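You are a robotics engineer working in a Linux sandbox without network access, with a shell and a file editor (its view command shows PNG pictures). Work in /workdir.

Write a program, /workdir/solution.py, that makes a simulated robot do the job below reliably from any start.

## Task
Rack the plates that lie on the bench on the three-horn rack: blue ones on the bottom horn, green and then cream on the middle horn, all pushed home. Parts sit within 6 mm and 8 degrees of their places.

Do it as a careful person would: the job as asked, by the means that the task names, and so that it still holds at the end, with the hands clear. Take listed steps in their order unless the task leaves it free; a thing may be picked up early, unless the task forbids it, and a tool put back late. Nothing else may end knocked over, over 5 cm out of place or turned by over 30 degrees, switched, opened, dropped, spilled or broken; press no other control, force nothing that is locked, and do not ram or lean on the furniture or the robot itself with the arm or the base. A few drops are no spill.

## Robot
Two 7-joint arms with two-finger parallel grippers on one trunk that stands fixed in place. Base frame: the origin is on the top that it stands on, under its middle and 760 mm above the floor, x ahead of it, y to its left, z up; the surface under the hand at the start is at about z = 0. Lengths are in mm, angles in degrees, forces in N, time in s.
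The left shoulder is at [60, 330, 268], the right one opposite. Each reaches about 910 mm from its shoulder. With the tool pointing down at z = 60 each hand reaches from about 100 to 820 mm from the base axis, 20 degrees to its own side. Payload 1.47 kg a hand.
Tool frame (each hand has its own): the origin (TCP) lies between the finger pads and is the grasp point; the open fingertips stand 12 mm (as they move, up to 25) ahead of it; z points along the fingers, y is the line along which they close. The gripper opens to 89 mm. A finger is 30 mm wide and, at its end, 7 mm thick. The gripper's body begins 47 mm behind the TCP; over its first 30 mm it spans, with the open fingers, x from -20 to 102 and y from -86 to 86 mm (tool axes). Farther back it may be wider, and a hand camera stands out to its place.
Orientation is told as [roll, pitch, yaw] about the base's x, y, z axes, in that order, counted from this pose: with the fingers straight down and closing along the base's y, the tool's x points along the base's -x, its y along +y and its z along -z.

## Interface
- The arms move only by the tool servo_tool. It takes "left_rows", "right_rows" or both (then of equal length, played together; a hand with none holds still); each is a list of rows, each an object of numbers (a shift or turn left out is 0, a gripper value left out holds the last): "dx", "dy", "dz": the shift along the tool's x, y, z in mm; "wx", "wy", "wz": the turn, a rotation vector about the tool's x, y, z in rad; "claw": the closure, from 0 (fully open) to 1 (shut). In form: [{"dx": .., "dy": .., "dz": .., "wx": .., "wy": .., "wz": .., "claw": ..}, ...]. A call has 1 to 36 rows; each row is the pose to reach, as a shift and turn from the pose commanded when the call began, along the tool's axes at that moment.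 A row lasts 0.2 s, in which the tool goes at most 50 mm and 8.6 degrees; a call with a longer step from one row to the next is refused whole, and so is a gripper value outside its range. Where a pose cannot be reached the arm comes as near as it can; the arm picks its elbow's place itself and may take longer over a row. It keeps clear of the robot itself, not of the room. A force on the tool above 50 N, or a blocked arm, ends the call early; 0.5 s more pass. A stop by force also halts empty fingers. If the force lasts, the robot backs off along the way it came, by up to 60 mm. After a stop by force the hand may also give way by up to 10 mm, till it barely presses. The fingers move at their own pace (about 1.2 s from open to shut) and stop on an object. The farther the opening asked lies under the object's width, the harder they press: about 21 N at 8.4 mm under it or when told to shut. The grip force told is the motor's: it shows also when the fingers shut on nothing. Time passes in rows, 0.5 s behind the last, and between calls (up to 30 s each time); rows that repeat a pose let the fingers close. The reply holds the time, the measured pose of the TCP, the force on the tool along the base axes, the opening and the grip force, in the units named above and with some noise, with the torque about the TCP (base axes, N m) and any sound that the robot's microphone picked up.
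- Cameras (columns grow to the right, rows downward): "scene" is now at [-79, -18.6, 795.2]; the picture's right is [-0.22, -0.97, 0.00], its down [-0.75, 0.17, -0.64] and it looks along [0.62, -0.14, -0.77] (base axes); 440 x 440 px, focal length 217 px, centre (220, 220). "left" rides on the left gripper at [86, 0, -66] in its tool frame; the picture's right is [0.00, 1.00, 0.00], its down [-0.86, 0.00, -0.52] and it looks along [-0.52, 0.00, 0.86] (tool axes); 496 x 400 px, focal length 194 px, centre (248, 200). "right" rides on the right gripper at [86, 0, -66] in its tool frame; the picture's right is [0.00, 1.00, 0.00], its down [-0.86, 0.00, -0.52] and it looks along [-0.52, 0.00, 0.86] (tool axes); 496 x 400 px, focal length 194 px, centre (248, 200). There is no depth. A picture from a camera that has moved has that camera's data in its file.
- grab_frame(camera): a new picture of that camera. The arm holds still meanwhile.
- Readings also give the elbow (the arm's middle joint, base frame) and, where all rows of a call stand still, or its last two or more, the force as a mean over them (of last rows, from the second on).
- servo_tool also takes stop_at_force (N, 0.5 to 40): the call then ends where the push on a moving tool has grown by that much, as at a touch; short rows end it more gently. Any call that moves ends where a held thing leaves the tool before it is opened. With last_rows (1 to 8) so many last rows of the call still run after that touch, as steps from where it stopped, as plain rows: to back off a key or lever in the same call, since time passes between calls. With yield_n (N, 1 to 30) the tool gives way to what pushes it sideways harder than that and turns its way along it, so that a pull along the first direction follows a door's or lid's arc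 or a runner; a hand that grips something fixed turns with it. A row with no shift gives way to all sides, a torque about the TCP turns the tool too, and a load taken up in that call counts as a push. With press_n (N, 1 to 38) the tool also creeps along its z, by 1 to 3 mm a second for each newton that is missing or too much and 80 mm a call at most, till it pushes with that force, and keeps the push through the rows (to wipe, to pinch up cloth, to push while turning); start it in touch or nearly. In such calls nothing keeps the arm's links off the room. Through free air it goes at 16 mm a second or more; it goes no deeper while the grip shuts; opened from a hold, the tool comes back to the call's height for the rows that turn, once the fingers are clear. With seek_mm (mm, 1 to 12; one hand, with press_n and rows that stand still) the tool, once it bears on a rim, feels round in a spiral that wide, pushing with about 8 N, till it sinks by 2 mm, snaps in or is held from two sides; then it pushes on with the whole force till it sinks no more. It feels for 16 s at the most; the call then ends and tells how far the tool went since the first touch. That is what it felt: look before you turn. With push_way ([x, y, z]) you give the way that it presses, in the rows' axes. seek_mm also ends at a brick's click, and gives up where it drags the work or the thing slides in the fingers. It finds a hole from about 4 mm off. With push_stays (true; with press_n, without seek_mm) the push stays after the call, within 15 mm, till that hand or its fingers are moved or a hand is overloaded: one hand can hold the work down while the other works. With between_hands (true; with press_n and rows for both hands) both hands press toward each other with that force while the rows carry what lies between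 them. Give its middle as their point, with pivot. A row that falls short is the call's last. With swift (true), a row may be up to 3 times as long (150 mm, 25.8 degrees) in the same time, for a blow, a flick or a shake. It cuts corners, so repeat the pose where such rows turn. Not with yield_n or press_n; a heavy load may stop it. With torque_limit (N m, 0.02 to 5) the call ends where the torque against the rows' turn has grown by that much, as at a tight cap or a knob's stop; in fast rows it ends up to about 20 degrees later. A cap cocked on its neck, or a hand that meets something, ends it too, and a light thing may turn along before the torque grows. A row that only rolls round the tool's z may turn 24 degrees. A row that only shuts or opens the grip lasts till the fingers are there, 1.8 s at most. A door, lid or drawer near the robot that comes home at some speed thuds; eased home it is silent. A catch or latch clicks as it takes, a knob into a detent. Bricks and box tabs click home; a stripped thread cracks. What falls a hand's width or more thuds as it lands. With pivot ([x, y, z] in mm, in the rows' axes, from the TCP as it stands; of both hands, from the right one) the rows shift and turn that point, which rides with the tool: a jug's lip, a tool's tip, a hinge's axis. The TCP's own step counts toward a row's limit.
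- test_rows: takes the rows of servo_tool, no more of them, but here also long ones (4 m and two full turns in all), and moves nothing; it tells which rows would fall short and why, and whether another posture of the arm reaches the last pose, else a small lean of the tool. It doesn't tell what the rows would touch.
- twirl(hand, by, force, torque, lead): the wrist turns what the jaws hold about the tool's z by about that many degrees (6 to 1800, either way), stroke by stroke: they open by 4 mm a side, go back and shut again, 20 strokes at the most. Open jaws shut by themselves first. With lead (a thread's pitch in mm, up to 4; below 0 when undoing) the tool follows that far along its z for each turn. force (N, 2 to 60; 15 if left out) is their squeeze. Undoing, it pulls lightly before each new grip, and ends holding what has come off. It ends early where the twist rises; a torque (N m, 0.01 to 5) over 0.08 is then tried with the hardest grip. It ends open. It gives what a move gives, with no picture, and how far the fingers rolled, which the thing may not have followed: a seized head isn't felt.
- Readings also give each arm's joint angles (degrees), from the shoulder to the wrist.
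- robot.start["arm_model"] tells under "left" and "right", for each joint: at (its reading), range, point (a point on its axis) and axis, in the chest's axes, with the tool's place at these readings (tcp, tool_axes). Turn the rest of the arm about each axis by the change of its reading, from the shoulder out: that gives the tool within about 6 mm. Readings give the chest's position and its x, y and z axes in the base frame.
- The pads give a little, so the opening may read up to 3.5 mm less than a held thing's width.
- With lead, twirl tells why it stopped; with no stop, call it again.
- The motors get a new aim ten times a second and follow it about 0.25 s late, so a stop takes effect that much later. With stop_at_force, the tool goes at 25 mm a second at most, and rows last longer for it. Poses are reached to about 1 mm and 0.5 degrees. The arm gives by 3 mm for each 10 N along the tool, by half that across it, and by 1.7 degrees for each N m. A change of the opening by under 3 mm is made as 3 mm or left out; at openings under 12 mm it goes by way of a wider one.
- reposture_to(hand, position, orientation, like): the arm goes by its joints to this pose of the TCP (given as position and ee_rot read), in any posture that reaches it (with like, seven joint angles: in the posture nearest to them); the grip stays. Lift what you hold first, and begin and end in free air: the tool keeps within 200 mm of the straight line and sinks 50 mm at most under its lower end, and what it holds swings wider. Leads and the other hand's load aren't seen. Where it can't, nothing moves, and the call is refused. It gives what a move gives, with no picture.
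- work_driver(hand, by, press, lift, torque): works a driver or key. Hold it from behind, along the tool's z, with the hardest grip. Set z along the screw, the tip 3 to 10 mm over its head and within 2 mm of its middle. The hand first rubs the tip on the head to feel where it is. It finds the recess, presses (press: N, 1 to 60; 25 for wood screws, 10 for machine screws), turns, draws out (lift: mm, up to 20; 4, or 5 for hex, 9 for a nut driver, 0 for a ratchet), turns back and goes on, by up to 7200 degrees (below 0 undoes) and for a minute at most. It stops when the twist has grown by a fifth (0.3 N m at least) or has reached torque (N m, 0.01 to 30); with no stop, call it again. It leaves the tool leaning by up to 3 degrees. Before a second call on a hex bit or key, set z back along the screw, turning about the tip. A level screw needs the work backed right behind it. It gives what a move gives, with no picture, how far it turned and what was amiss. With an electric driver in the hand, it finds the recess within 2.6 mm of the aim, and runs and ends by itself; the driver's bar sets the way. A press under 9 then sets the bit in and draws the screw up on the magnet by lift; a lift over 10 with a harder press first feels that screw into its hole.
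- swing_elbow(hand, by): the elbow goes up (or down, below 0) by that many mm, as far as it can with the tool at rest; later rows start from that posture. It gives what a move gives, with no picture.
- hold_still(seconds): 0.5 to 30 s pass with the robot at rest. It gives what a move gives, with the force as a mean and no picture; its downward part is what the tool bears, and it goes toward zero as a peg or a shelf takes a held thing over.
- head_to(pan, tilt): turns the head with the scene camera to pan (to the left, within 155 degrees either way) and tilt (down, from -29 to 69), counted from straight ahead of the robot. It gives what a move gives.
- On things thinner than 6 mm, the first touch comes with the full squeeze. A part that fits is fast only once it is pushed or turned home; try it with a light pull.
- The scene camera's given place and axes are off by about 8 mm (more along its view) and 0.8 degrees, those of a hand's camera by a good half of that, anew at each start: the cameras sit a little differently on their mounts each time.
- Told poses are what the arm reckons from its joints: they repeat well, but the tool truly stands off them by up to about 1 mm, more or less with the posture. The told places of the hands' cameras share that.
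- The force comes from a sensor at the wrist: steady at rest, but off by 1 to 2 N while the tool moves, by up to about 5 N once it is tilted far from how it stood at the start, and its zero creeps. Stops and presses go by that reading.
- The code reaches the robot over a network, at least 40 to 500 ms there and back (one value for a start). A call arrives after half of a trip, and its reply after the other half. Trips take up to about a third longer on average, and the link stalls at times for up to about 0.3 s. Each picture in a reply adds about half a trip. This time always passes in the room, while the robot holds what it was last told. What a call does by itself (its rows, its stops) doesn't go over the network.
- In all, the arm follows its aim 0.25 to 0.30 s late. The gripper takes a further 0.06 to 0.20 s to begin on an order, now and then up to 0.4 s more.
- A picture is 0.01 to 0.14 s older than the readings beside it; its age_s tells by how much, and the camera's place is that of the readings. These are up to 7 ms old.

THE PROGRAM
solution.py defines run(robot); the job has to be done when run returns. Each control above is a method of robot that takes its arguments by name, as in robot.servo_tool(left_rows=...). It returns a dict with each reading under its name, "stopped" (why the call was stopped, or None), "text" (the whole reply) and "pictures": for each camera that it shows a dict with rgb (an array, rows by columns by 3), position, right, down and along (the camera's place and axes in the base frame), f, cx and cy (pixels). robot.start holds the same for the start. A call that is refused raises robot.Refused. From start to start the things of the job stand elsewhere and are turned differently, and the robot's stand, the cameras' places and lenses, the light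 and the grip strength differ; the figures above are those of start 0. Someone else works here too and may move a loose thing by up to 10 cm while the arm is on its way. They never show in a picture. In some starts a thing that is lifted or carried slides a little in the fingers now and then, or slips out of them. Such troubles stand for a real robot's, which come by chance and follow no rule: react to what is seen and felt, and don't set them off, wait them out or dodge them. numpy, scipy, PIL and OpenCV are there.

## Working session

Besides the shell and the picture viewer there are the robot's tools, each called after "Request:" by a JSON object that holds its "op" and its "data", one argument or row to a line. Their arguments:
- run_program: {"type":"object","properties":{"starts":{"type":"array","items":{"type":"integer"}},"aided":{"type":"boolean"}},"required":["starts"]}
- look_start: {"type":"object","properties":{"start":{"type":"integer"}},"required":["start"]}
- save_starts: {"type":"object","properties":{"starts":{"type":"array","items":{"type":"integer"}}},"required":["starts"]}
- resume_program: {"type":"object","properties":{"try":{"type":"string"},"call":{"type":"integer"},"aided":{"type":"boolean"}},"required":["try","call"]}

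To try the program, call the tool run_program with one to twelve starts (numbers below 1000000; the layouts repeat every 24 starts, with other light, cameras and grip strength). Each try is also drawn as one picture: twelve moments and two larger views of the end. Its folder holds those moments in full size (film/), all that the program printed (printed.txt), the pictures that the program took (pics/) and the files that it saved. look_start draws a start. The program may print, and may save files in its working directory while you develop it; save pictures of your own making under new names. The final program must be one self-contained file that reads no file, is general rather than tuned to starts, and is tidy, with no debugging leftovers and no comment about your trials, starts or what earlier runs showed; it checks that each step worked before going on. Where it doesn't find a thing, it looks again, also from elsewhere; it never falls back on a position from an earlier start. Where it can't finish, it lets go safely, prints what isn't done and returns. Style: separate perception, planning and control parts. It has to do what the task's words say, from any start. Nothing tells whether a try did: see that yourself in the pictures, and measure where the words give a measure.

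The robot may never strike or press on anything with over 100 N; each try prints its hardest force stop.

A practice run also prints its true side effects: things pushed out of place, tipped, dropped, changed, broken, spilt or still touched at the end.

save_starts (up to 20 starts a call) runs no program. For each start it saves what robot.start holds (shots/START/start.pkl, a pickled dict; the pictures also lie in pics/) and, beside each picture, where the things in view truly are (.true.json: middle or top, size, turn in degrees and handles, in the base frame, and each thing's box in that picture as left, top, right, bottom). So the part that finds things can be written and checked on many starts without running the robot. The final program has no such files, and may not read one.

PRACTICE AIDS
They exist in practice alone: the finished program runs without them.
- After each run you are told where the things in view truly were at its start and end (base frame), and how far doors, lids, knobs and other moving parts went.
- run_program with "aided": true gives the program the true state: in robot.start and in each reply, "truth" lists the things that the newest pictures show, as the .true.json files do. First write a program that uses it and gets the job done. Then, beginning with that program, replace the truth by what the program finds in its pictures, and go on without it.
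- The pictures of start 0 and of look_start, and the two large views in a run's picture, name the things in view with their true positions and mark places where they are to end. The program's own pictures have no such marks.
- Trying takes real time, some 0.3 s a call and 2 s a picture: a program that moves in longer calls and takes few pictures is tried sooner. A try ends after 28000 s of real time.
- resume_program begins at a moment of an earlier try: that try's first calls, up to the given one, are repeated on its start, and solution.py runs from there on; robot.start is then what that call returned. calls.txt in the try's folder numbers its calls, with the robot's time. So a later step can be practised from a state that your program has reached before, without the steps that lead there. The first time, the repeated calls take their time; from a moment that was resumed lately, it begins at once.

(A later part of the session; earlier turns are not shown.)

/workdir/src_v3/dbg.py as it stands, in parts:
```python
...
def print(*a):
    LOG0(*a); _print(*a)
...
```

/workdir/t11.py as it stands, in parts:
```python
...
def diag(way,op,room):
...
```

```bash
cd /workdir && cat src/c_ways.py src/d_body.py; cat ana.py; cat src/x_dev.py src/dbg.py
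```

```text
# ======================================================================================
# Planning: the tool's ways
# ======================================================================================

HANDOVER = np.array([440.0, -80.0, 220.0])      # the plate's middle; its faces look left and right
ASIDE = np.array([430.0, -230.0, 270.0])        # where the right hand hides nothing of the rack's top
HOVER = 130.0
FERRY_HEIGHT = 45.0
PUSH_OPENING = 62.0
PUSH_POINT = np.array([-15.0, 0.0, fingertip(PUSH_OPENING)])      # between the fingertips' leading corners
PUSH_SLANT = {"bottom": (52, 37), "middle": (58, 58)}      # at the tip and at the post; clear of sign and horns
STANDOFF = 45.0                                 # from the horn's tip to a held plate, while that is measured


def from_above(x, y, z, bearing, lean=0.0):
    """The tool pointing down with its camera toward the bearing, and leaning that way."""
    out = level(bearing)
    return Pose(np.array([x, y, z], float), tool_axes(-Z + np.tan(np.radians(lean)) * out, np.cross(out, Z)))


LOOKOUT = {"left": from_above(510, 230, 420, 0, 13), "right": from_above(530, -440, 420, 0, 13)}
CALIBRATION_POSES = {
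    "left": [from_above(560, 130, 200, 70), from_above(560, -60, 170, -10), from_above(560, -20, 260, -90),
             from_above(470, 60, 150, -140, -15)],
    "right": [from_above(600, -280, 200, 70), from_above(600, -400, 170, -10), from_above(600, -360, 260, -90),
              from_above(560, -200, 150, -140, -15)]}
SEARCH_POSES = {"left": [from_above(480, 220, 420, 90, 13), from_above(480, -40, 420, -90, 13)],
                "right": [from_above(520, -380, 420, 90, 13), from_above(600, -620, 420, -90, 13)]}


def looking(eye, aim):
    """The pose that puts the camera there, with this direction a little above the fingers in its picture."""
    R = tool_axes(aim, np.cross(Z, aim)) @ turn(Y, 14)
    return Pose(eye - R @ CAMERA, R)


FAR_SIGHTINGS = [looking(np.array([330.0, 80.0, 700.0]), level(-100)), looking(np.array([420.0, -40.0, 660.0]), level(-105))]


def sighting(horn, bearing, height, glance, distance=215.0):
    """A pose that shows the horn's tip, given the camera's bearing off the horn, its height angle and side-glance."""
    out = turn(Z, bearing) @ turn(horn.left, -height) @ unit(horn.axis * [1, 1, 0])
    return looking(horn.at(15) + distance * out, turn(Z, glance) @ -out)


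def top_sightings(rack):
    """Shows the yellow plates, from far enough off for a rack whose place is known only roughly."""
    return [sighting(rack.horns["top"], 55, -15, 15, 270)]


def horn_sightings(rack):
    middle, bottom = rack.horns["middle"], rack.horns["bottom"]
    return [sighting(middle, 85, 5, 0), sighting(middle, 60, -30, 10), sighting(middle, 30, 5, 25),
            sighting(bottom, 25, 15, 30), sighting(bottom, 55, 15, 5)]


def stack_sightings(kind, horn):
    angles = {"bottom": [(55, 15, 5), (25, 15, 30)], "middle": [(85, 5, 0), (30, 5, 25)]}
    return [sighting(horn, *each) for each in angles[kind.horn]]


def ring_width(kind):
    return kind.radius - PAD_IN_HOLE


def ring_opening(kind):
    return min(FULL_OPENING, ring_width(kind) + 16)


def ring_grip(plate, bearing, flip):
    """One finger in the hole, the other on the rim at this bearing, their tips just over the bench."""
    out = level(bearing)
    middle = (plate.kind.radius + PAD_IN_HOLE) / 2
    return Pose(np.array([*plate.xy, fingertip(ring_width(plate.kind)) + 1.5]) + middle * out, tool_axes(-Z, flip * out))


def over(grip):
    """Where the camera sees the whole plate before the grip."""
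    return grip.back(HOVER).moved(-30 * grip.R[:, 0])


def presenting(kind, flip):
    """The ring grip once the plate stands upright at the handover, held from below."""
    flat = Plate(kind, np.zeros(2))
    grip, upright = ring_grip(flat, 90, flip), turn(X, -90)
    return Pose(HANDOVER + upright @ (grip.p - flat.centre), upright @ grip.R)


def lifting_way(plate, bearing, flip):
    """Over the plate, grip, lift, carry it flat, stand it upright and draw back."""
    grip, upright = ring_grip(plate, bearing, flip), presenting(plate.kind, flip)
    flat = ring_grip(Plate(plate.kind, HANDOVER[:2] + [20, 40]), 90, flip).moved(80 * Z)
    return [over(grip), grip, grip.moved(70 * Z), flat, upright, upright.back(90)]


def free_bearings(plate, others, room):
    """The bearings at which the outer finger has room beside the rim."""
    bearings = []
    for bearing in np.arange(0, 360, 30):
        out = level(bearing)
        finger = [plate.centre + (plate.kind.radius + a) * out + b * np.cross(Z, out)
                  for a in (6, 22) for b in (-15, 0, 15)]
        gaps = [np.linalg.norm((finger - other.centre)[:, :2], axis=1).min() - other.kind.radius for other in others]
        if min(gaps + [room.distance(np.array(finger)).min()]) > 5:
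            bearings.append(bearing)
    return bearings


def pinch(kind, centre, normal):
    """The upright plate held by its faces near its top, with the hand leaning to its left."""
    left = unit(np.cross(Z, normal))
    up = np.cross(normal, left)
    return Pose(centre + kind.pinch * turn(normal, -5) @ up, tool_axes(-left - up, normal))


def pinched_middle(kind):
    """Where that pinch has the plate's middle, in the tool frame."""
    tool = pinch(kind, np.zeros(3), X)
    return -tool.p @ tool.R


def threading_depth(horn):
    return min(32.0, horn.seat - 38)


class Aim:
    """A belief about where across a horn, to its left and up, a plate's hole passes over the tip."""

    PLAY = 1.5              # between the hole and the horn
    LIKELIEST = (0.0, -1.1)
    STEP = 0.25
    OFFSETS = np.stack(np.meshgrid(*[np.arange(-7, 7.1, STEP)] * 2), axis=-1)

    def __init__(self):
        self.prior = (1 + np.sum((self.OFFSETS - self.LIKELIEST) ** 2, axis=-1) / 3) ** -2.5
        self.belief = self.prior

    def best(self):
        chance = gaussian_filter(self.belief, 0.9 / self.STEP)
        return self.OFFSETS[np.unravel_index(chance.argmax(), chance.shape)]

    def learn(self, offset, passed):
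        """Takes in how an attempt went. The next plate will sit a little differently in the fingers."""
        chance = 0.9 / (1 + np.exp((np.linalg.norm(self.OFFSETS - offset, axis=-1) - self.PLAY) / 0.3))
        self.belief = self.belief * (chance if passed else 1 - chance)
        if passed:
            self.belief = gaussian_filter(self.belief / self.belief.max(), 0.5 / self.STEP) + 0.05 * self.prior


def hanging_way(kind, horn):
    """Up to the presented plate, pinch, carry it round the sign, thread it on and draw back."""
    take, on = pinch(kind, HANDOVER, Y), pinch(kind, horn.at(threading_depth(horn)), horn.axis)
    lane = horn.at(-125) + 200 * horn.left
    lane[2] = max(lane[2], HANDOVER[2])
    return [take.back(110), take, pinch(kind, lane, horn.axis), pinch(kind, horn.at(-90), horn.axis),
            pinch(kind, horn.at(-STANDOFF), horn.axis), on, on.back(80), on.back(80).moved(70 * horn.axis)]


def pushing(kind, horn, depth):
    """The fingers astride the horn with their tips at this depth, the hand coming from its upper left."""
    across = turn(horn.axis, -np.interp(depth, [5, 105], PUSH_SLANT[kind.horn])) @ horn.up
    R = tool_axes(-across - 0.35 * horn.axis, np.cross(horn.axis, across))
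    return Pose(horn.at(depth) + 10 * across - R @ PUSH_POINT, R)


def pushing_way(kind, horn):
    """Before the horn, astride its tip, and on to where the plate is home."""
    return [pushing(kind, horn, depth) for depth in (-45, 5, horn.seat - kind.thickness)]


def crowding(plate, others, room, a, b):
    """How little room the plate and the hand over it have on straight tracks from a to b; 0 if enough."""
    points = a[..., None, :] + np.linspace(0, 1, 20)[:, None] * (b - a)[..., None, :]

    def off_room(z):
        return room.distance(np.concatenate([points, np.full_like(points[..., :1], z)], axis=-1))

    gaps = [np.linalg.norm(points - other.xy, axis=-1) - other.kind.radius for other in others]
    gap = np.min(gaps + [off_room(10), off_room(70)], axis=0) - plate.kind.radius
    headroom = np.min([off_room(z) for z in (110, 170, 240, 380)], axis=0)
    return 0.1 * np.maximum(0, 20 - gap) + 0.3 * np.maximum(0, -gap) + np.maximum(0, 12 - 0.1 * headroom)


def ferrying_track(plate, others, room, shoulders):
    """Points over the bench, clear of the other plates if it can be, that lead to a free place that both hands reach."""
    def grid(xs, ys):
        return np.stack(np.meshgrid(xs, ys), axis=-1).reshape(-1, 2)

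    def cost(a, b):
        return np.linalg.norm(b - a, axis=-1) * (1 + crowding(plate, others, room, a, b).mean(axis=-1))

    goals = grid(np.arange(440, 591, 25), np.arange(-160, 181, 30))
    reaches = np.linalg.norm(goals[:, None] - shoulders[:, :2], axis=2)
    goals = goals[(reaches < min(plate.kind.reach - 25, 640)).all(axis=1) & (np.linalg.norm(goals - plate.xy, axis=1) > 40)]
    bends = grid(np.arange(440, 701, 35), np.arange(-760, 241, 50))
    total = (cost(plate.xy, bends)[:, None] + cost(bends[:, None], goals[None])
             + 1000 * crowding(plate, others, room, goals, goals)[:, 0] + 0.5 * np.linalg.norm(goals - HANDOVER[:2], axis=1))
    bend, goal = np.unravel_index(total.argmin(), total.shape)
    return [plate.xy, bends[bend], goals[goal]]


def wrist_side(xy, shoulder, rack):
    """Where the wrist likes to be beside this spot: toward the shoulder if it is far, away from the horns if near."""
    inward = shoulder - [*xy, shoulder[2]]
    far = np.clip((np.linalg.norm(inward) - 640) / 150, 0, 1)
    near_horns = np.clip((300 - np.linalg.norm(xy - rack.frame.p[:2])) / 120, 0, 1)
    return far * unit(inward) + near_horns * rack.frame.R @ [0.8, 0.6, 0]


def ferrying_way(kind, track, bearing, flip, shoulder, rack):
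    """Over the plate, grip, carry it low along the track, set it down and rise."""
    bearings = np.unwrap([bearing_of(xy - shoulder[:2]) for xy in track], period=360)
    grips = [ring_grip(Plate(kind, xy), bearing + turned, flip) for xy, turned in zip(track, bearings - bearings[0])]
    hover = over(grips[0]).moved(45 * wrist_side(track[0], shoulder, rack))
    return [hover, grips[0].moved(32 * Z), grips[0], *(grip.moved(FERRY_HEIGHT * Z) for grip in grips),
            grips[-1], grips[-1].moved(90 * Z)]


def dragging_way(plate, others, room, shoulder, rack, swerve, lean, flip):
    """Over the plate, the shut fingers down into its hole, draw it to a handier spot and rise.

    The fingers rise a little while they draw, since they would wedge the plate against the bench otherwise."""
    side = wrist_side(plate.xy, shoulder, rack)
    side = unit(side + 0.1 * level(bearing_of(shoulder[:2] - plate.xy)))
    swerves = np.arange(-swerve, swerve + 1, 15)
    goals = np.array([plate.xy + 70 * level(bearing)[:2] for bearing in bearing_of(side) + swerves])
    goal = goals[np.argmin(crowding(plate, others, room, plate.xy, goals).mean(axis=1) + np.abs(swerves) / 100)]
    R = tool_axes(-np.tan(np.radians(lean)) * side - Z, flip * side)
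    hook = Pose(np.array([*plate.xy, 2.5 + 7 * abs(R[2, 1])]) - fingertip(0) * R[:, 2], R)
    drawn = hook.moved([*(goal - plate.xy), 5])
    return [over(hook), hook, drawn, drawn.back(70)]
# ======================================================================================
# Control: the robot's motions
# ======================================================================================

OTHER = {"left": "right", "right": "left"}


class Body:
    """The robot's controls in terms of poses, with the latest readings."""

    ROWS = 36
    HOP = 50.0              # most degrees that a joint turns in one change of posture

    def __init__(self, robot):
        self.robot, self.reading = robot, dict(robot.start)
        self.arms = {hand: Arm(robot.start, hand) for hand in OTHER}
        self.room = Room()
        self.rng = np.random.default_rng(0)

    def pose(self, hand):
        R = Rotation.from_euler("xyz", self.reading[f"{hand}_ee_rot"], degrees=True).as_matrix() @ TOOL_DOWN
        return Pose(np.array(self.reading[f"{hand}_position"]), R)

    def joints(self, hand):
        return np.array(self.reading[f"{hand}_joint angles"])

    def opening(self, hand):
        return self.reading[f"{hand}_finger_gap"]

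    def force(self, hand):
        return np.array(self.reading[f"{hand}_contact_force"])

    def squeezing(self, hand):
        return self.reading[f"{hand}_grip_force"] > 4

    def picture(self, camera):
        return self.robot.grab_frame(camera=camera)["pictures"][camera]

    def turn_head(self, pan, tilt):
        self.reading.update(self.robot.head_to(pan=pan, tilt=tilt))

    def rest(self, seconds=0.5):
        self.reading.update(self.robot.hold_still(seconds=seconds))

    def _play(self, hand, rows, **options):
        """Plays the rows; tells whether they ran to their end."""
        try:
            self.reading.update(self.robot.servo_tool(**{f"{hand}_rows": rows}, **options))
        except self.robot.Refused as refusal:
            raise Setback(f"a move of the {hand} hand was refused ({refusal})") from refusal
        return not self.reading["stopped"]

    def _rows(self, hand, poses):
        now = self.pose(hand)
        return [dict(zip(("dx", "dy", "dz", "wx", "wy", "wz"),
                         map(float, [*(pose.p - now.p) @ now.R, *Rotation.from_matrix(now.R.T @ pose.R).as_rotvec()])))
                for pose in poses]

    def grip(self, hand, opening):
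        """Opens or shuts the fingers to this width; 0 squeezes."""
        self._play(hand, [{"claw": float(np.clip(1 - opening / FULL_OPENING, 0, 1))}] * 2)

    def glide(self, hand, way, speed=150.0):
        """Takes the tool through these poses with a soft start and stop.

        Tells whether it got there, which it does not where a thing comes away from the fingers."""
        step = speed * 0.2
        ahead = sweep([self.pose(hand)] + list(way), step / 4, min(8.0, step / 5) / 4)
        while ahead:
            most = 4 * (self.ROWS - 6)
            count = int(np.ceil(len(ahead) / np.ceil(len(ahead) / most)))
            part, ahead = ahead[:count], ahead[count:]
            picks, at = [], 0
            while at < count:
                at += min(4, len(picks) + 1, max(1, int(np.sqrt(2 * (count - at)))), count - at)
                picks.append(part[at - 1])
            if not self._play(hand, self._rows(hand, picks)):
                if "left the tool" in self.reading["stopped"]:
                    return False
                raise Setback(f"the {hand} hand ran into something")
        return True

    def feel(self, hand, way, force, speed=25.0):
        """Goes slowly through these poses until the push has grown by this force; tells whether it did."""
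        way = [self.pose(hand)] + list(way)
        length = sum(np.linalg.norm(b.p - a.p) for a, b in zip(way, way[1:]))
        ahead = sweep(way, np.clip(length / (self.ROWS - len(way)), speed * 0.2, 40), 7.0)
        return not all(self._play(hand, self._rows(hand, ahead[at:at + self.ROWS]), stop_at_force=float(force))
                       for at in range(0, len(ahead), self.ROWS))

    def nudge(self, hand, shift):
        """Shifts the tool's aim a little, on top of whatever it presses with; tells whether that went unhindered."""
        local = shift @ self.pose(hand).R
        return self._play(hand, [dict(zip(("dx", "dy", "dz"), map(float, share * local))) for share in (0.5, 1, 1, 1)])

    def _hop(self, hand, q):
        pose = self.arms[hand].pose(q)
        angles = Rotation.from_matrix(pose.R @ TOOL_DOWN).as_euler("xyz", degrees=True)
        self.reading.update(self.robot.reposture_to(hand=hand, position=pose.p.tolist(),
                                                    orientation=angles.tolist(), like=q.tolist()))

    def _repose(self, hand, path):
        """Takes the arm through these postures by its joints, as far as it keeps to them."""
        for a, b in zip(path, path[1:]):
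            for q in np.linspace(a, b, int(np.ceil(np.abs(b - a).max() / self.HOP)) + 1)[1:]:
                before = self.joints(hand)
                try:
                    self._hop(hand, q)
                    if self.reading["stopped"]:
                        self._hop(hand, before)
                        raise Setback(f"something blocks the {hand} arm")
                except self.robot.Refused:
                    return
                planned, reached = self.arms[hand].balls(np.array([q, self.joints(hand)]), Arm.hand_balls(0))[0]
                if np.linalg.norm(planned - reached, axis=1).max() > 25:
                    return

    def approach(self, hand, ways, hand_margin=10.0):
        """Brings the empty hand to the start of the handiest of these ways, in a posture that can follow it."""
        for attempt in range(5):
            planner = Planner(self.arms[hand], self.room, self.arms[OTHER[hand]], self.joints(OTHER[hand]),
                              self.opening(hand), self.rng, hand_margin)
            choice = planner.choose(ways, self.joints(hand), whim=10.0 * attempt)
            if choice is None:
                break
            way, path = choice
            self._repose(hand, path)
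            if self.pose(hand).is_at(way[0]) and np.isfinite(planner.rate(self.joints(hand)[None], way, slack=7)[0]):
                return way
        raise OutOfReach(f"the {hand} arm has no free way")
import sys,glob,re,pickle,numpy as np
np.set_printoptions(precision=1,suppress=True,linewidth=200)
for d in sorted(sum((glob.glob(f'runs/{p}*') for p in sys.argv[1:]),[])):
    L=open(d+'/calls.log').read().split('\n')
    print('==',d)
    racks=[l[8:].split('[(')[0] for l in L if l.startswith('@@ rack')]; print('  rack',racks[:3])
    sl=np.array([np.array(re.search(r'\[(.*)\]',l).group(1).split(),float) for l in L if l.startswith('@@ held')])
    if len(sl): print('  held',len(sl),'mean',sl.mean(0),'max',abs(sl).max(0))
    of=np.array([np.array(re.findall(r'\[(.*?)\]',l)[-1].split(),float) for l in L if l.startswith('@@ hover')])
    if len(of): print('  hover',len(of),'max',abs(of).max(0))
    print('  push',[re.sub(r'@@ push (.)\w+ aim ([\d.]+) reached \[ *([\d.]+) +([\d.-]+) *\]',r'\1 \2>\3/\4',l) for l in L if l.startswith('@@ push')])
    for i,l in enumerate(L):
        if l.startswith(('Start','Try','Not','Rack')) or 'REFUSED' in l or ('STOP' in l and "'stop_at_force': 10.0" not in l) or l.startswith('@@ FAULT') or l.startswith('     !'): print('  ',l[:230])
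    print('  aims',''.join('+' if 'True' in l else '-' for l in L if l.startswith('@@ aim')))
    print('  faces',[l[8:] for l in L if l.startswith('@@ face')])


import pickle, traceback
_plain_run = run
class DScout(Scout):
    log=[]
    def view(s,camera,above_fingers=True):
        v=super().view(camera,above_fingers); r=s.body.robot
        s.log.append(dict(n=r.n,cam=camera,tag='band' if not above_fingers else '',truth=r.truth,mount=s.mounts[camera].copy(),pose={h:(s.body.pose(h).p,s.body.pose(h).R) for h in OTHER}))
        pickle.dump(s.log,open('log.pkl','wb')); return v
    def set_rack(s,rack,spare=0.0):
        super().set_rack(rack,spare); LOG0('@@ rack',rack.frame.p,round(rack.yaw,2),[(h.count,round(float(h.seat),1)) for h in rack.horns.values()])
        if not spare: LOG0('@@ mounts',s.mounts['left'].round(2).tolist(),s.mounts['right'].round(2).tolist())
    def survey(s,thorough=False):
        p=super().survey(thorough); LOG0('@@ survey',thorough,[(q.kind.name[0],*np.round(q.xy).astype(int).tolist()) for q in p]); return p
    def offset_of(s,plate,hand):
        o=super().offset_of(plate,hand); LOG0('@@ hover',hand,plate.kind.name,plate.xy,o[1],'offset',o[0]); return o
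    def plate_in_hand(s,kind):
        h=super().plate_in_hand(kind); LOG0('@@ held',kind.name,'slip',s.body.pose('right').R@(h-pinched_middle(kind))); return h
class DHands(Hands):
    def push(s,kind,horn,depth,slack,limit):
        r=super().push(kind,horn,depth,slack,limit); LOG0('@@ push',kind.name,'aim',round(depth,1),'reached',np.round(r,1)); return r
_fsf=find_stack_face
def find_stack_face(v,k,h):
    d=_fsf(v,k,h); LOG0('@@ face',k.name,d if d is None else round(d-h.seat,1)); return d
class DAim(Aim):
    def learn(s,offset,passed):
        LOG0('@@ aim',offset.tolist(),bool(passed)); super().learn(offset,passed)
Scout,Hands,Aim=DScout,DHands,DAim
def run(robot):
    _plain_run(Spy(robot))
np.set_printoptions(precision=1,suppress=True,linewidth=220)
_F=open('calls.log','w')
def LOG(*a): LOG0(*a)
_print=print
def print(*a):
    LOG0(*a); _print(*a)
def LOG0(*a): _print(*a,file=_F,flush=True)
class Spy:
    """development only: logs each call"""
    def __init__(s,robot,quiet=False):
        s.r=robot; s.start=robot.start; s.Refused=robot.Refused; s.n=0; s.truth=robot.start.get('truth'); s.quiet=quiet
    def __getattr__(s,name):
        f=getattr(s.r,name)
        def call(**kw):
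            try: r=f(**kw)
            except s.Refused as e:
                LOG('  REFUSED',name,e); raise
            s.n+=1
            if r.get('truth'): s.truth=r['truth']
            hs=[h for h in('left','right') if kw.get('hand')==h or h+'_rows' in kw] or (['left','right'] if name=='hold_still' else [])
            opt={k:v for k,v in kw.items() if k in('stop_at_force','press_n','yield_n','camera')}
            if name=='hold_still': hs=['right']
            if not hs: LOG(f'  #{s.n} {name} {opt}')
            for k in hs:
                LOG(f"  #{s.n} {name[:5]}{len(kw.get(k+'_rows',[])) or ''} {k[0]} t{r['time_s']} p{r[k+'_position']} e{np.round(r[k+'_ee_rot'],1).tolist()} F{r[k+'_contact_force']} T{r[k+'_torque']} g{r[k+'_finger_gap']}/{r[k+'_grip_force']} q{np.round(r[k+'_joint angles']).astype(int).tolist()} {opt or ''} {'STOP '+r['stopped'][11:75] if r['stopped'] else ''}".replace(', ',','))
            extra=[l for l in r['text'].split('\n') if 'joints allow' not in l and l!='taken' and 'changed by as much as was asked' not in l and not l.startswith(('left_','right_','chest','head','time_s','truth'))]
            if extra: LOG('     !',extra)
            return r
        return call
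    def near(s,p):
        x=min(s.truth,key=lambda x:np.linalg.norm(np.array(x['centre'])-p)); LOG('   truth',x['name'][:8],x['centre'],'tilt',x['tilt'],'yaw',x['yaw']); return x
```

```bash
cd /workdir && ls runs | tail -15; grep -n "STOP" runs/043_start1007/calls.log | cut -c1-260 | tail -20; cat runs/043_start1007/printed.txt | tail
```

```text
040_start1012
040_start1023
040_start16
040_start20
041_start1001
041_start1005
041_start1008
041_start1011
042_start1002
042_start1006
042_start1008
042_start1018
043_start1006
043_start1007
043_start1013
214:  #192 servo17 r t367.6 p[335.8,-581.8,174.5] e[43.1,-10.4,168.8] F[-0.8,-0.3,-0.5] T[-0.01,-0.06,0.06] g62.0/0.0 q[-11,-12,-8,146,-54,63,21] {'stop_at_force': 23.72} STOP row 15 (right hand): the force on the tool changed by as much as
312:  #280 servo13 r t548.9 p[365.2,-579.8,174.1] e[47.5,-9.5,167.9] F[-0.4,-0.5,-0.5] T[0.02,-0.02,0.01] g62.0/0.1 q[-8,-6,-8,142,-56,65,27] {'stop_at_force': 23.72} STOP row 9 (right hand): the force on the tool changed by as much as 
433:  #389 servo27 r t753.6 p[281.3,-579.3,402.8] e[58.9,-7.0,164.2] F[-0.9,0.2,0.5] T[0.05,-0.09,0.09] g62.0/0.0 q[-36,-38,18,138,-48,81,-1] {'stop_at_force': 16.86} STOP row 26 (right hand): the force on the tool changed by as much as
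592:  #530 servo9 r t1045.2 p[318.2,-567.6,421.4] e[59.4,-3.6,169.3] F[-0.6,0.0,0.6] T[0.12,-0.09,0.08] g67.2/0.0 q[-35,-37,20,135,-49,78,0]  STOP row 2 (right hand): the force on the tool passed its limit at 16
1043:  #754 servo19 r t1504.5 p[385.9,-593.5,447.5] e[4.9,-45.2,-92.8] F[-1.9,-0.3,-2.7] T[0.26,-0.14,0.16] g12.4/28.0 q[-67,-37,32,124,-17,59,-119] {'stop_at_force': 10.0} STOP row 4 (right hand): the force on the tool changed by as much as 
1342:  #901 servo15 r t1811.7 p[386.4,-594.7,447.3] e[4.6,-44.8,-92.6] F[-0.9,-1.0,-2.9] T[0.21,-0.13,0.14] g12.4/27.7 q[-67,-37,33,124,-17,59,-119] {'stop_at_force': 10.0} STOP row 3 (right hand): the force on the tool changed by as much as 
1355:  #907 servo15 r t1819.1 p[386.6,-594.6,447.2] e[4.6,-45.0,-92.7] F[-0.4,-0.4,-3.1] T[0.2,-0.15,0.12] g12.4/27.6 q[-67,-37,32,124,-18,59,-118] {'stop_at_force': 10.0} STOP row 3 (right hand): the force on the tool changed by as much as 
plan 3
Trying again: the right hand ran into something.
Racked 3 blue, 4 green, 4 cream.
```

```bash
cd /workdir && sed -n 572,625p runs/043_start1007/calls.log | cut -c1-230
```

```text
@@ aim [0.0, -1.0] True
  #511 servo2 r t1008.7 p[341.2,-595.3,453.6] e[4.7,-44.7,-92.6] F[-1.3,-0.1,0.8] T[0.11,-0.13,0.12] g32.8/0.0 q[-56,-41,21,129,-22,61,-120]  
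  #512 servo8 r t1011.2 p[337.9,-538.2,510.6] e[4.7,-44.7,-92.6] F[-1.0,-0.3,0.6] T[0.1,-0.11,0.07] g32.8/0.1 q[-55,-44,24,119,-19,74,-121]  
  #513 servo6 r t1013.2 p[407.0,-539.2,513.5] e[4.7,-44.6,-92.7] F[-1.4,-0.2,1.0] T[0.13,-0.15,0.12] g32.8/0.0 q[-60,-32,34,109,-21,75,-115]  
  #514 servo2 r t1015.1 p[407.9,-538.7,513.3] e[4.7,-44.6,-92.6] F[-1.6,0.0,0.7] T[0.1,-0.17,0.13] g62.0/0.1 q[-60,-32,34,109,-21,75,-114]  
  #515 repos r t1016.9 p[465.9,-507.6,465.9] e[23.2,-34.9,-118.4] F[-1.4,-0.1,1.1] T[0.14,-0.15,0.12] g62.0/0.0 q[-48,-22,34,108,-26,75,-80]  
  #516 repos r t1018.6 p[521.4,-454.0,409.4] e[32.6,-21.9,-137.0] F[-1.2,0.0,0.8] T[0.11,-0.13,0.09] g62.0/0.0 q[-33,-11,31,107,-33,74,-45]  
  #517 repos r t1020.5 p[563.7,-376.7,343.7] e[36.2,-9.3,-152.0] F[-1.5,-0.1,1.1] T[0.14,-0.16,0.11] g62.0/0.0 q[-29,-1,39,107,-38,74,-10]  
  #518 repos r t1022.0 p[441.8,-580.0,410.8] e[58.6,-7.2,164.1] F[-1.0,0.1,1.3] T[0.17,-0.15,0.11] g62.0/0.0 q[-37,-4,30,107,-55,93,10]  
  #519 servo1 r t1023.1 p[443.2,-578.1,410.3] e[58.6,-7.2,164.0] F[-1.4,-0.1,1.2] T[0.17,-0.17,0.13] g62.0/0.0 q[-37,-4,30,107,-55,94,10]  
  #520 hold_ r t1024.5 p[443.1,-578.2,410.4] e[58.6,-7.2,164.0] F[-1.2,-0.2,1.0] T[0.15,-0.15,0.11] g62.0/0.2 q[-37,-4,30,107,-55,94,10]  
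  #521 servo11 r t1027.5 p[391.5,-579.2,408.5] e[58.6,-7.1,163.6] F[-1.3,0.0,0.8] T[0.12,-0.15,0.12] g62.0/0.1 q[-40,-15,29,118,-51,88,7] {'stop_at_force': 10.0} 
  #522 servo21 r t1032.6 p[292.1,-578.1,405.0] e[58.8,-7.1,164.2] F[4.3,1.9,3.4] T[0.08,-0.08,0.18] g62.4/1.4 q[-37,-36,20,136,-48,82,0] {'stop_at_force': 16.86} 
  #523 servo4 r t1034.3 p[290.4,-578.4,405.2] e[58.8,-7.0,164.3] F[5.0,0.6,3.5] T[0.14,-0.09,0.19] g62.4/0.9 q[-36,-37,19,136,-48,82,0]  
  #524 servo4 r t1035.9 p[288.6,-578.4,405.2] e[58.8,-7.0,164.3] F[4.5,0.7,3.2] T[0.1,-0.11,0.23] g62.4/1.0 q[-36,-37,19,137,-48,82,0]  
  #525 servo4 r t1037.5 p[287.0,-578.1,405.0] e[58.9,-7.0,164.3] F[5.5,0.6,4.5] T[0.07,-0.07,0.21] g62.4/1.5 q[-36,-38,19,137,-48,82,0]  
  #526 servo4 r t1039.2 p[285.6,-578.3,405.1] e[58.8,-7.2,164.5] F[5.9,0.3,4.5] T[0.07,-0.04,0.2] g62.4/1.2 q[-36,-38,19,137,-48,82,-1]  
  #527 servo4 r t1040.8 p[285.6,-578.3,405.1] e[58.8,-7.2,164.5] F[5.7,0.2,4.6] T[0.09,-0.04,0.21] g62.4/1.5 q[-36,-38,19,137,-48,82,-1]  
  #528 servo4 r t1042.5 p[285.6,-578.3,405.1] e[58.8,-7.2,164.5] F[5.7,0.3,4.5] T[0.08,-0.04,0.2] g62.4/1.5 q[-36,-38,19,137,-48,82,-1]  
  #529 servo4 r t1044.1 p[284.7,-578.0,404.6] e[58.6,-7.0,164.3] F[5.4,1.5,2.9] T[0.12,-0.22,0.12] g62.0/0.7 q[-36,-38,19,137,-48,82,-1]  
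  #530 servo9 r t1045.2 p[318.2,-567.6,421.4] e[59.4,-3.6,169.3] F[-0.6,0.0,0.6] T[0.12,-0.09,0.08] g67.2/0.0 q[-35,-37,20,135,-49,78,0]  STOP row 2 (right hand): the force on the tool passed its limit at 16
     ! ['stops so far: 1, the hardest at 162 N', 'stopped in row 2 (right hand): the force on the tool passed its limit at 162 N (the readings are from after the stop); the commanded pose is now the measured one']
Trying again: the right hand ran into something.
  #531 servo2 r t1046.6 p[318.3,-567.9,421.7] e[59.2,-3.6,169.6] F[-1.6,0.1,1.0] T[0.16,-0.17,0.17] g62.0/0.0 q[-35,-37,20,135,-48,78,0]  
     ! ['stops so far: 1, the hardest at 162 N']
  #532 repos r t1049.2 p[510.7,-575.1,452.8] e[64.2,-8.6,-179.7] F[-1.2,-0.3,1.2] T[0.19,-0.1,0.14] g62.0/0.0 q[-33,-3,29,104,-64,84,0]  
     ! ['stops so far: 1, the hardest at 162 N']
  #533 repos r t1051.2 p[442.7,-578.8,410.2] e[58.4,-7.2,164.1] F[-1.3,-0.2,1.3] T[0.18,-0.17,0.13] g62.0/0.1 q[-34,-4,27,107,-55,94,10]  
     ! ['stops so far: 1, the hardest at 162 N']
  #534 servo1 r t1052.5 p[442.1,-579.0,411.4] e[58.8,-7.2,163.7] F[-1.9,-0.1,1.0] T[0.15,-0.2,0.21] g62.0/0.1 q[-34,-4,27,107,-55,94,10]  
     ! ['stops so far: 1, the hardest at 162 N']
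  #535 hold_ r t1053.8 p[442.2,-579.1,411.4] e[58.8,-7.1,163.7] F[-1.6,0.0,1.1] T[0.15,-0.18,0.17] g62.0/0.1 q[-34,-4,27,107,-55,94,10]  
     ! ['stops so far: 1, the hardest at 162 N']
  #536 servo10 r t1056.6 p[392.5,-579.6,408.2] e[58.8,-7.1,163.7] F[-1.4,0.1,1.3] T[0.16,-0.17,0.15] g62.0/0.1 q[-34,-14,24,118,-52,90,8] {'stop_at_force': 10.0} 
     ! ['stops so far: 1, the hardest at 162 N']
  #537 servo21 r t1061.6 p[292.0,-579.4,404.3] e[58.6,-7.2,164.8] F[7.4,-0.7,1.3] T[0.08,-0.18,0.24] g62.4/0.1 q[-31,-36,16,136,-50,83,1] {'stop_at_force': 16.86} 
     ! ['stops so far: 1, the hardest at 162 N']
  #538 servo4 r t1063.3 p[290.5,-578.9,404.3] e[58.6,-7.3,165.0] F[9.1,-1.0,1.5] T[0.13,-0.15,0.3] g62.4/0.8 q[-31,-36,15,136,-50,83,1]  
     ! ['stops so far: 1, the hardest at 162 N']
  #539 servo4 r t1064.9 p[288.8,-578.6,404.2] e[58.7,-7.2,165.0] F[9.2,-0.5,2.5] T[0.13,-0.09,0.26] g62.4/0.4 q[-31,-36,15,137,-50,83,1]  
     ! ['stops so far: 1, the hardest at 162 N']
  #540 servo4 r t1066.6 p[286.7,-578.6,404.0] e[58.6,-7.2,165.0] F[9.5,-0.4,0.5] T[0.11,-0.14,0.36] g62.4/0.7 q[-31,-37,15,137,-50,83,0]  
     ! ['stops so far: 1, the hardest at 162 N']
  #541 servo4 r t1068.2 p[286.7,-578.6,404.0] e[58.6,-7.2,165.1] F[10.2,-0.6,2.0] T[0.13,-0.1,0.32] g62.4/0.2 q[-31,-37,15,137,-50,83,0]  
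     ! ['stops so far: 1, the hardest at 162 N']
  #542 servo4 r t1069.8 p[286.6,-578.5,404.0] e[58.6,-7.2,165.2] F[11.6,0.2,1.5] T[0.12,-0.15,0.34] g62.4/0.2 q[-31,-37,15,137,-50,83,0]  
     ! ['stops so far: 1, the hardest at 162 N']
  #543 servo4 r t1071.5 p[286.5,-578.4,404.0] e[58.6,-7.0,165.4] F[14.8,-1.9,1.6] T[0.15,-0.2,0.42] g62.4/1.0 q[-31,-37,15,138,-50,83,0]  
     ! ['stops so far: 1, the hardest at 162 N']
  #544 servo4 r t1073.1 p[285.1,-578.3,403.9] e[58.7,-7.3,165.4] F[13.1,0.1,1.7] T[0.13,-0.04,0.4] g62.4/0.9 q[-31,-38,15,138,-50,83,0]  
     ! ['stops so far: 1, the hardest at 162 N']
  #545 servo4 r t1074.8 p[285.1,-578.3,403.9] e[58.7,-7.4,165.4] F[12.9,0.0,1.8] T[0.15,-0.05,0.41] g62.4/0.8 q[-31,-38,15,138,-50,83,0]  
     ! ['stops so far: 1, the hardest at 162 N']
  #546 servo4 r t1076.4 p[285.0,-578.2,403.9] e[58.7,-7.3,165.6] F[14.7,-1.8,2.2] T[0.16,-0.09,0.48] g62.4/0.8 q[-31,-38,15,138,-50,83,0]  
```

```bash
cd /workdir && cat > nud.py <<'E'
import sys,glob,re,numpy as np
from scipy.spatial.transform import Rotation
np.set_printoptions(precision=2,suppress=True,linewidth=200)
W={'blue':19.6,'green':9.8,'cream':4.9}
TD=np.diag([-1.,1,-1]); PP=np.array([-15,0,20.6]); ax=np.array([np.cos(np.radians(3)),0,np.sin(np.radians(3))])
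rows=[]
def rd(l):
    p=np.array(eval(re.search(r' p(\[.*?\])',l).group(1)));e=eval(re.search(r' e(\[.*?\])',l).group(1));F=np.array(eval(re.search(r' F(\[.*?\])',l).group(1)))
    R=Rotation.from_euler('xyz',e,degrees=True).as_matrix()@TD
    return -(p+R@PP)@ax,F@ax
for d in sorted(sum((glob.glob(f'runs/{p}*') for p in sys.argv[1:]),[])):
    L=open(d+'/calls.log').read().split('\n')
    for i,l in enumerate(L):
        m=re.match(r'@@ push (\w+) aim ([\d.]+) reached \[ *([\d.]+)',l)
        if not m: continue
        k,aim,reached=m.group(1),float(m.group(2)),float(m.group(3))
        j=i-1
        while j>0 and 'hold_' not in L[j]: j-=1
        seq=[x for x in L[j:i] if x.startswith('  #')]
        idle=rd(seq[0])[1]
        body=seq[:-1]
        n=len(body)
        while ' servo4 ' in body[n-1] and 'stop_at' not in body[n-1]: n-=1
        st=[rd(x) for x in body[n-1:]]
        off=reached-st[-1][0]
        if abs(aim-reached)>3: continue
        print(d[-9:],k[0],' '.join(f'{aim-a-off:.1f}/{b-idle:.0f}' for a,b in st))
E
python3 nud.py 037 043 | awk '$2=="g"' | head -50; python3 nud.py 037 | awk '$2=="c"' | head -16;  python3 nud.py 037 | awk '$2=="b"' | head -10
```

```text
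_start104 g 6.8/6 5.0/6 2.4/7 1.0/7 1.0/7 0.4/7 0.2/8 0.2/9 -0.5/9
_start104 g 6.4/7 4.5/7 3.1/7 1.3/7 0.5/7 0.0/8
_start104 g 6.0/6 4.8/6 2.9/6 0.5/6 0.4/6 0.4/6 -0.5/7
_start112 g 6.5/6 4.6/6 2.3/6 1.8/7 0.3/6 -0.1/7
_start112 g 6.2/5 4.1/6 2.6/6 1.3/6 0.8/6 -0.1/7
_start112 g 7.2/6 4.8/7 2.6/6 2.0/7 0.2/6 -0.1/6
_start117 g 6.6/6 4.5/6 2.4/6 1.4/7 -0.3/5
_start117 g 7.1/7 4.5/5 2.8/6 1.0/7 1.0/7 0.3/6 0.3/7 0.2/7 -0.4/8
_start117 g 7.6/7 5.0/7 3.7/7 1.2/7 1.2/7 -0.0/7 -0.0/7 -1.0/8
_start120 g 7.0/7 4.9/7 3.1/7 0.8/7 0.8/7 0.8/7 -0.2/7
_start120 g 7.5/6 5.1/6 3.5/6 1.1/6 1.0/7 -0.3/7
_start120 g 6.8/6 4.3/6 3.2/6 1.5/7 0.1/6 0.1/7 -0.7/7
_start121 g 7.1/7 4.9/7 2.9/6 2.5/8 0.5/7 0.3/8 -0.3/8
_start121 g 6.6/7 5.0/7 3.5/8 1.6/7 0.9/7 0.4/7 -0.3/8
_start121 g 6.8/7 4.8/7 3.4/7 0.8/6 0.8/6 0.3/7 -0.6/7
_start122 g 5.8/6 4.4/6 2.3/6 0.8/5 0.7/5 0.6/7 0.0/8
_start122 g 6.4/6 4.8/6 2.7/6 1.4/7 0.5/7 0.4/7 0.0/8 -0.2/8
_start122 g 7.9/7 6.1/7 4.6/7 1.9/7 0.7/7 0.7/7 0.6/7 -0.4/7
_start123 g 7.0/7 5.2/7 3.6/7 0.2/6 0.2/6 0.1/7 0.1/7 -0.7/7
_start123 g 6.4/6 4.3/6 2.1/6 1.8/7 0.6/6 0.4/7 0.4/7 -0.7/7
_start123 g 6.5/6 4.2/7 2.4/6 0.9/7 0.9/7 0.9/7 -0.5/7
_start124 g 6.0/6 4.1/7 2.4/7 0.6/5 0.6/5 0.4/7 -0.3/7
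_start124 g 6.9/6 5.3/7 3.4/6 0.6/6 0.6/6 0.5/6 -0.0/7 -0.0/7 -0.2/8
_start124 g 7.1/6 4.8/7 2.6/7 1.6/7 0.6/7 -0.4/7
_start125 g 7.2/7 5.2/6 3.3/7 1.6/7 0.9/7 0.2/8 -0.3/8
_start125 g 6.5/7 5.7/7 3.7/8 1.0/6 1.0/7 -0.2/8
_start125 g 7.1/6 5.6/7 3.2/7 1.6/7 0.5/7 -0.2/7
_start126 g 5.7/5 4.6/6 3.1/6 1.5/6 -0.1/7
_start126 g 6.6/7 4.0/7 2.3/7 0.8/7 0.8/7 -0.2/7
_start126 g 7.5/7 5.2/6 2.5/6 1.7/7 1.0/7 0.9/7 -0.8/7
start1006 g 8.0/7 5.7/7 4.4/7 1.9/7 1.4/8 0.2/7 0.2/9 0.1/8 -0.8/9
start1006 g 7.6/6 5.1/6 3.6/7 1.8/7 0.0/6
start1006 g 53.1/-0 51.3/0 49.0/0 47.7/2 47.1/5 45.4/5 43.5/5 41.7/5 40.7/6 37.9/6 35.8/5 34.6/7 32.4/6 30.9/7 28.6/7 27.0/7 24.3/6 23.3/7 20.4/7 19.1/7 16.3/6 15.3/8 13.1/7 11.2/7 9.4/7 6.9/7 5.8/7 3.6/7 1.1/7 1.0/7 0.1/8 0.1/8 -0.5/8
start1007 g 7.5/6 5.6/6 3.2/7 1.9/7 0.4/7 0.4/6 0.3/8 -0.1/8
start1007 g 6.8/9 5.4/11 3.7/11 1.6/11 1.6/12 1.5/13 1.5/16 0.1/15 0.0/15 0.0/16
start1007 g 7.0/7 5.5/7 3.0/7 0.8/6 0.7/7 0.7/7 0.7/7 0.0/8
start1013 g 90.6/-0 88.1/-0 86.9/2 86.4/4 84.3/5 82.1/5 81.3/6 78.8/6 77.6/6 75.8/7 73.2/6 71.9/7 70.2/7 67.4/7 65.8/7 64.0/6 62.0/7 60.0/7 57.6/6 56.1/7 53.9/7 52.2/7 50.3/7 47.9/7 46.2/7 43.7/7 42.2/7 40.1/7 38.6/7 36.3/7 34.3/7 32.3/7 30.9/8 27.5/6 25.8/7 23.9/7 22.6/7 20.8/7 18.3/7 16.0/7 14.4/7 12.4/7 10.3/7 7.5/7 6.3/7 4.1/7 1.7/7 0.8/7 0.7/7 -0.2/7
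start1013 g 12.4/0 10.7/-0 8.2/0 7.5/2 6.3/5 5.1/5 3.3/6 1.0/6 0.4/6 0.4/6 0.4/6 0.1/8 -0.7/9
start1013 g 7.5/7 5.8/7 3.2/6 1.9/7 0.6/7 0.2/7 0.1/7 0.1/8 -0.9/8
_start104 c 4.6/3 3.6/4 1.3/4 0.3/4 0.3/4 0.3/4 0.2/5 -0.5/5
_start104 c 5.6/4 4.1/5 1.0/4 0.9/5 0.9/4 -0.8/4
_start104 c 5.1/4 2.7/4 0.9/4 0.9/3 0.6/4 -0.7/4
_start104 c 4.2/4 2.8/4 1.1/5 0.3/4 -0.5/4
_start112 c 4.3/3 2.5/3 2.1/4 -0.1/4
_start112 c 3.4/3 1.5/3 1.5/4 0.1/3 0.1/3 -0.6/3
_start112 c 4.2/4 2.7/4 0.6/4 0.6/4 0.4/4 0.4/4 -0.6/3
_start112 c 5.6/3 3.4/3 1.0/4 0.9/4 0.9/5 -0.9/4
_start117 c 5.1/4 2.3/4 1.8/4 0.3/4 0.3/4 -0.3/4
_start117 c 4.8/4 2.7/4 1.9/4 -0.3/4
_start117 c 4.8/4 3.2/4 1.6/4 1.1/5 0.6/5 0.2/5 -0.2/5
_start117 c 4.2/4 2.5/4 1.0/4 1.0/4 0.9/4 -0.7/4
_start120 c 5.7/4 3.1/4 1.7/4 -0.4/4
_start120 c 4.8/4 2.5/3 2.2/4 0.3/4 0.3/4 0.3/5 0.3/5 -0.9/5
_start120 c 5.4/3 3.2/4 1.8/3 0.1/4 0.0/4 0.0/4 -1.0/4
_start120 c 5.2/3 3.3/3 2.0/4 0.8/5 0.4/4 0.4/4 0.4/4 0.0/5
_start104 b 11.9/12 9.8/13 8.0/13 4.7/11 2.7/11 1.4/11 1.4/14 0.5/13 0.5/13 -0.1/14
_start104 b 11.5/11 9.9/12 8.1/12 4.4/10 2.7/10 1.4/10 0.4/10 0.4/11 -0.5/10
_start112 b 10.4/11 7.7/11 7.6/14 4.0/11 2.4/11 0.4/11 0.3/11 0.3/11 0.0/12
_start112 b 9.8/11 8.4/12 6.3/12 3.9/11 2.3/11 1.3/13 0.1/12 0.1/12 -0.6/14
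_start117 b 12.1/11 10.1/12 6.8/11 5.6/12 2.6/11 2.4/13 0.7/12 0.2/13 0.2/13 0.2/14 0.1/14 -0.7/15
_start117 b 11.1/10 9.3/11 7.1/11 4.7/11 2.7/11 2.1/11 0.3/11 0.3/11 -0.8/12
_start120 b 11.8/12 9.2/13 8.2/13 5.3/12 2.8/12 0.9/12 0.9/12 -0.1/12
_start120 b 11.2/10 11.1/12 8.5/12 6.1/13 3.6/12 1.3/11 1.3/13 1.3/13 -0.2/12
_start121 b 9.9/10 8.1/10 6.6/10 4.6/10 3.1/13 0.5/11 0.5/11 -0.0/11 -0.2/12
_start121 b 10.9/11 8.9/11 8.8/12 6.3/12 3.9/11 0.9/11 0.9/11 0.9/12 -0.4/11
```

```bash
cd /workdir && ls runs/037_start104 runs/037_start104/film; python3 -c "
from PIL import Image
import glob
for f in glob.glob('runs/037_start104/*.png'): print(f, Image.open(f).size)"
```

```text
runs/037_start104:
calls.log
calls.txt
film
film.png
log.pkl
pics
printed.txt
solution.py

runs/037_start104/film:
00_0s.png
01_39s.png
02_93s.png
03_173s.png
04_271s.png
05_420s.png
06_610s.png
07_756s.png
08_935s.png
09_1220s.png
10_1502s.png
11_1825s.png
runs/037_start104/film.png (1280, 1000)
```

View /workdir/runs/037_start104/film.png

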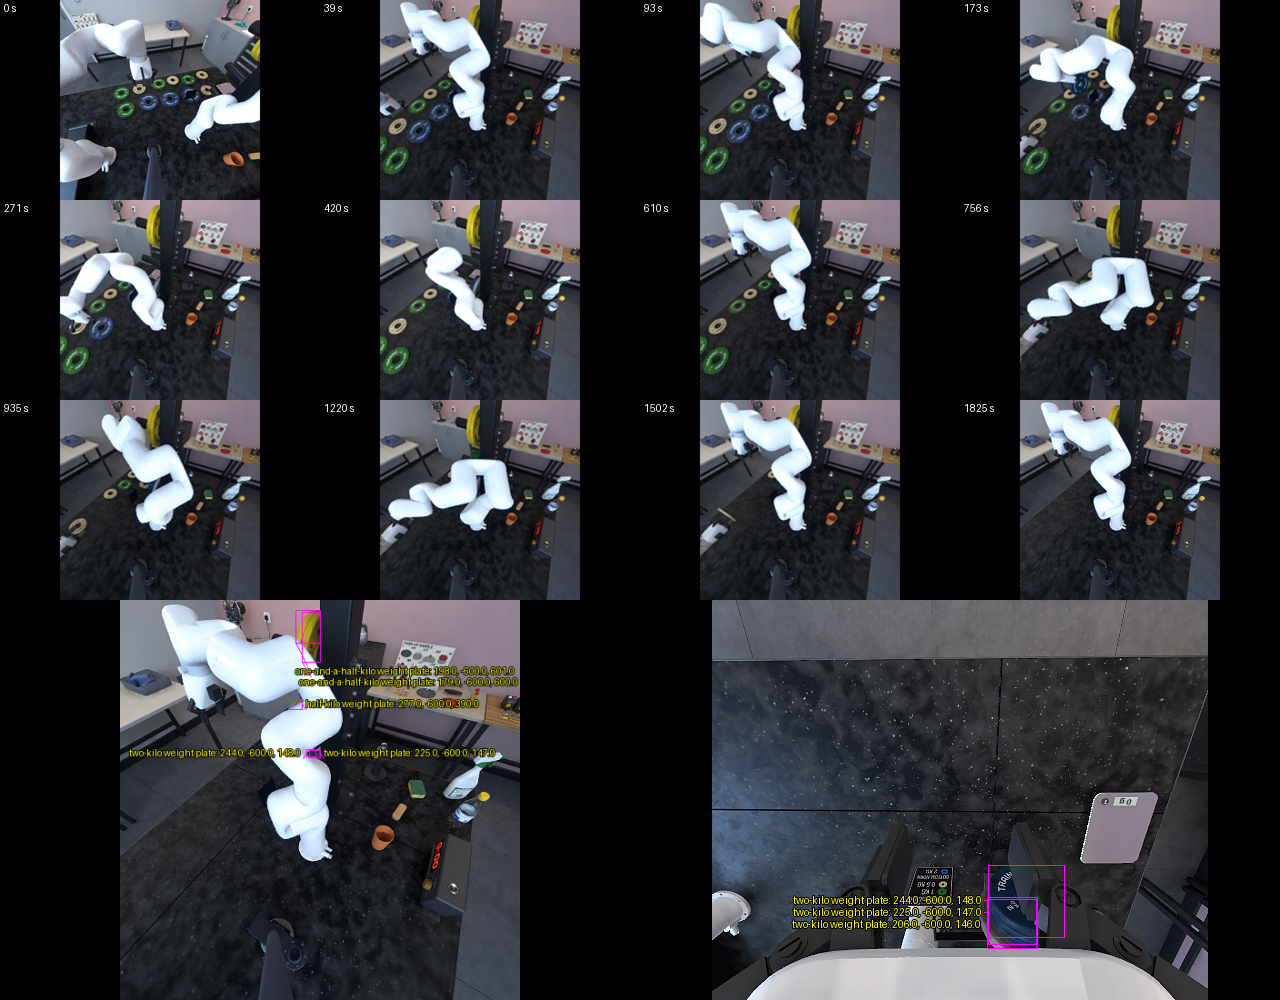

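```bash
cd /workdir && python3 ana.py 037 043 | grep -E "faces|==" | cut -c1-150; grep -n "horn.count\|\.seat\|\.count" src/[a-e]_*.py src/x_dev.py src/x_fault.py
```

```text
== runs/037_start104
  faces []
== runs/037_start112
  faces []
== runs/037_start117
  faces []
== runs/037_start120
  faces []
== runs/037_start121
  faces []
== runs/037_start122
  faces []
== runs/037_start123
  faces []
== runs/037_start124
  faces []
== runs/037_start125
  faces []
== runs/037_start126
  faces []
== runs/043_start1006
  faces ['blue -8.0', 'blue -8.1', 'green -0.3', 'cream -3.2']
== runs/043_start1007
  faces ['blue -0.2', 'green -1.7', 'cream -3.5']
== runs/043_start1013
  faces ['blue -7.2', 'blue -9.4', 'green -0.5', 'cream -2.1']
src/b_rack.py:106:    depth = horn.seat
src/c_plan.py:125:            for depth, radius in zip((0, horn.seat, Rack.SEAT[name]), (Horn.RADIUS, *Rack.LOAD[name])):
src/c_ways.py:123:    return min(32.0, horn.seat - 38)
src/c_ways.py:168:    return [pushing(kind, horn, depth) for depth in (-45, 5, horn.seat - kind.thickness)]
src/e_job.py:134:                    return depth > horn.seat - 5.5
src/e_job.py:341:        body.room.solids.append(horn.load(15, horn.seat, kind.radius))
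src/e_job.py:366:        home = horn.seat - kind.thickness
src/e_job.py:367:        aim, slack, tolerance = (home - 0.3 - 0.45 * horn.count, 1.5, 1.5) if horn.count else (home + 8, 14.0, 12.0)
src/e_job.py:376:        horn.seat = home if horn.count and reached > aim - tolerance else reached
src/e_job.py:377:        horn.count += 1
src/e_job.py:482:                self.hands.push(kind, horn, horn.seat - 3.5, 1.5, 38)
src/x_dev.py:12:        super().set_rack(rack,spare); LOG0('@@ rack',rack.frame.p,round(rack.yaw,2),[(h.count,round(float(h.seat),1)) for h in rack.horns.values()])
src/x_dev.py:25:    d=_fsf(v,k,h); LOG0('@@ face',k.name,d if d is None else round(d-h.seat,1)); return d
src/x_fault.py:6:        k=(name,kind.name); s.count[k]=s.count.get(k,0)+1
src/x_fault.py:7:        hit=s.count[k] in FAULT.get(k,())
src/x_fault.py:8:        if hit: LOG0('@@ FAULT',k,s.count[k])
```

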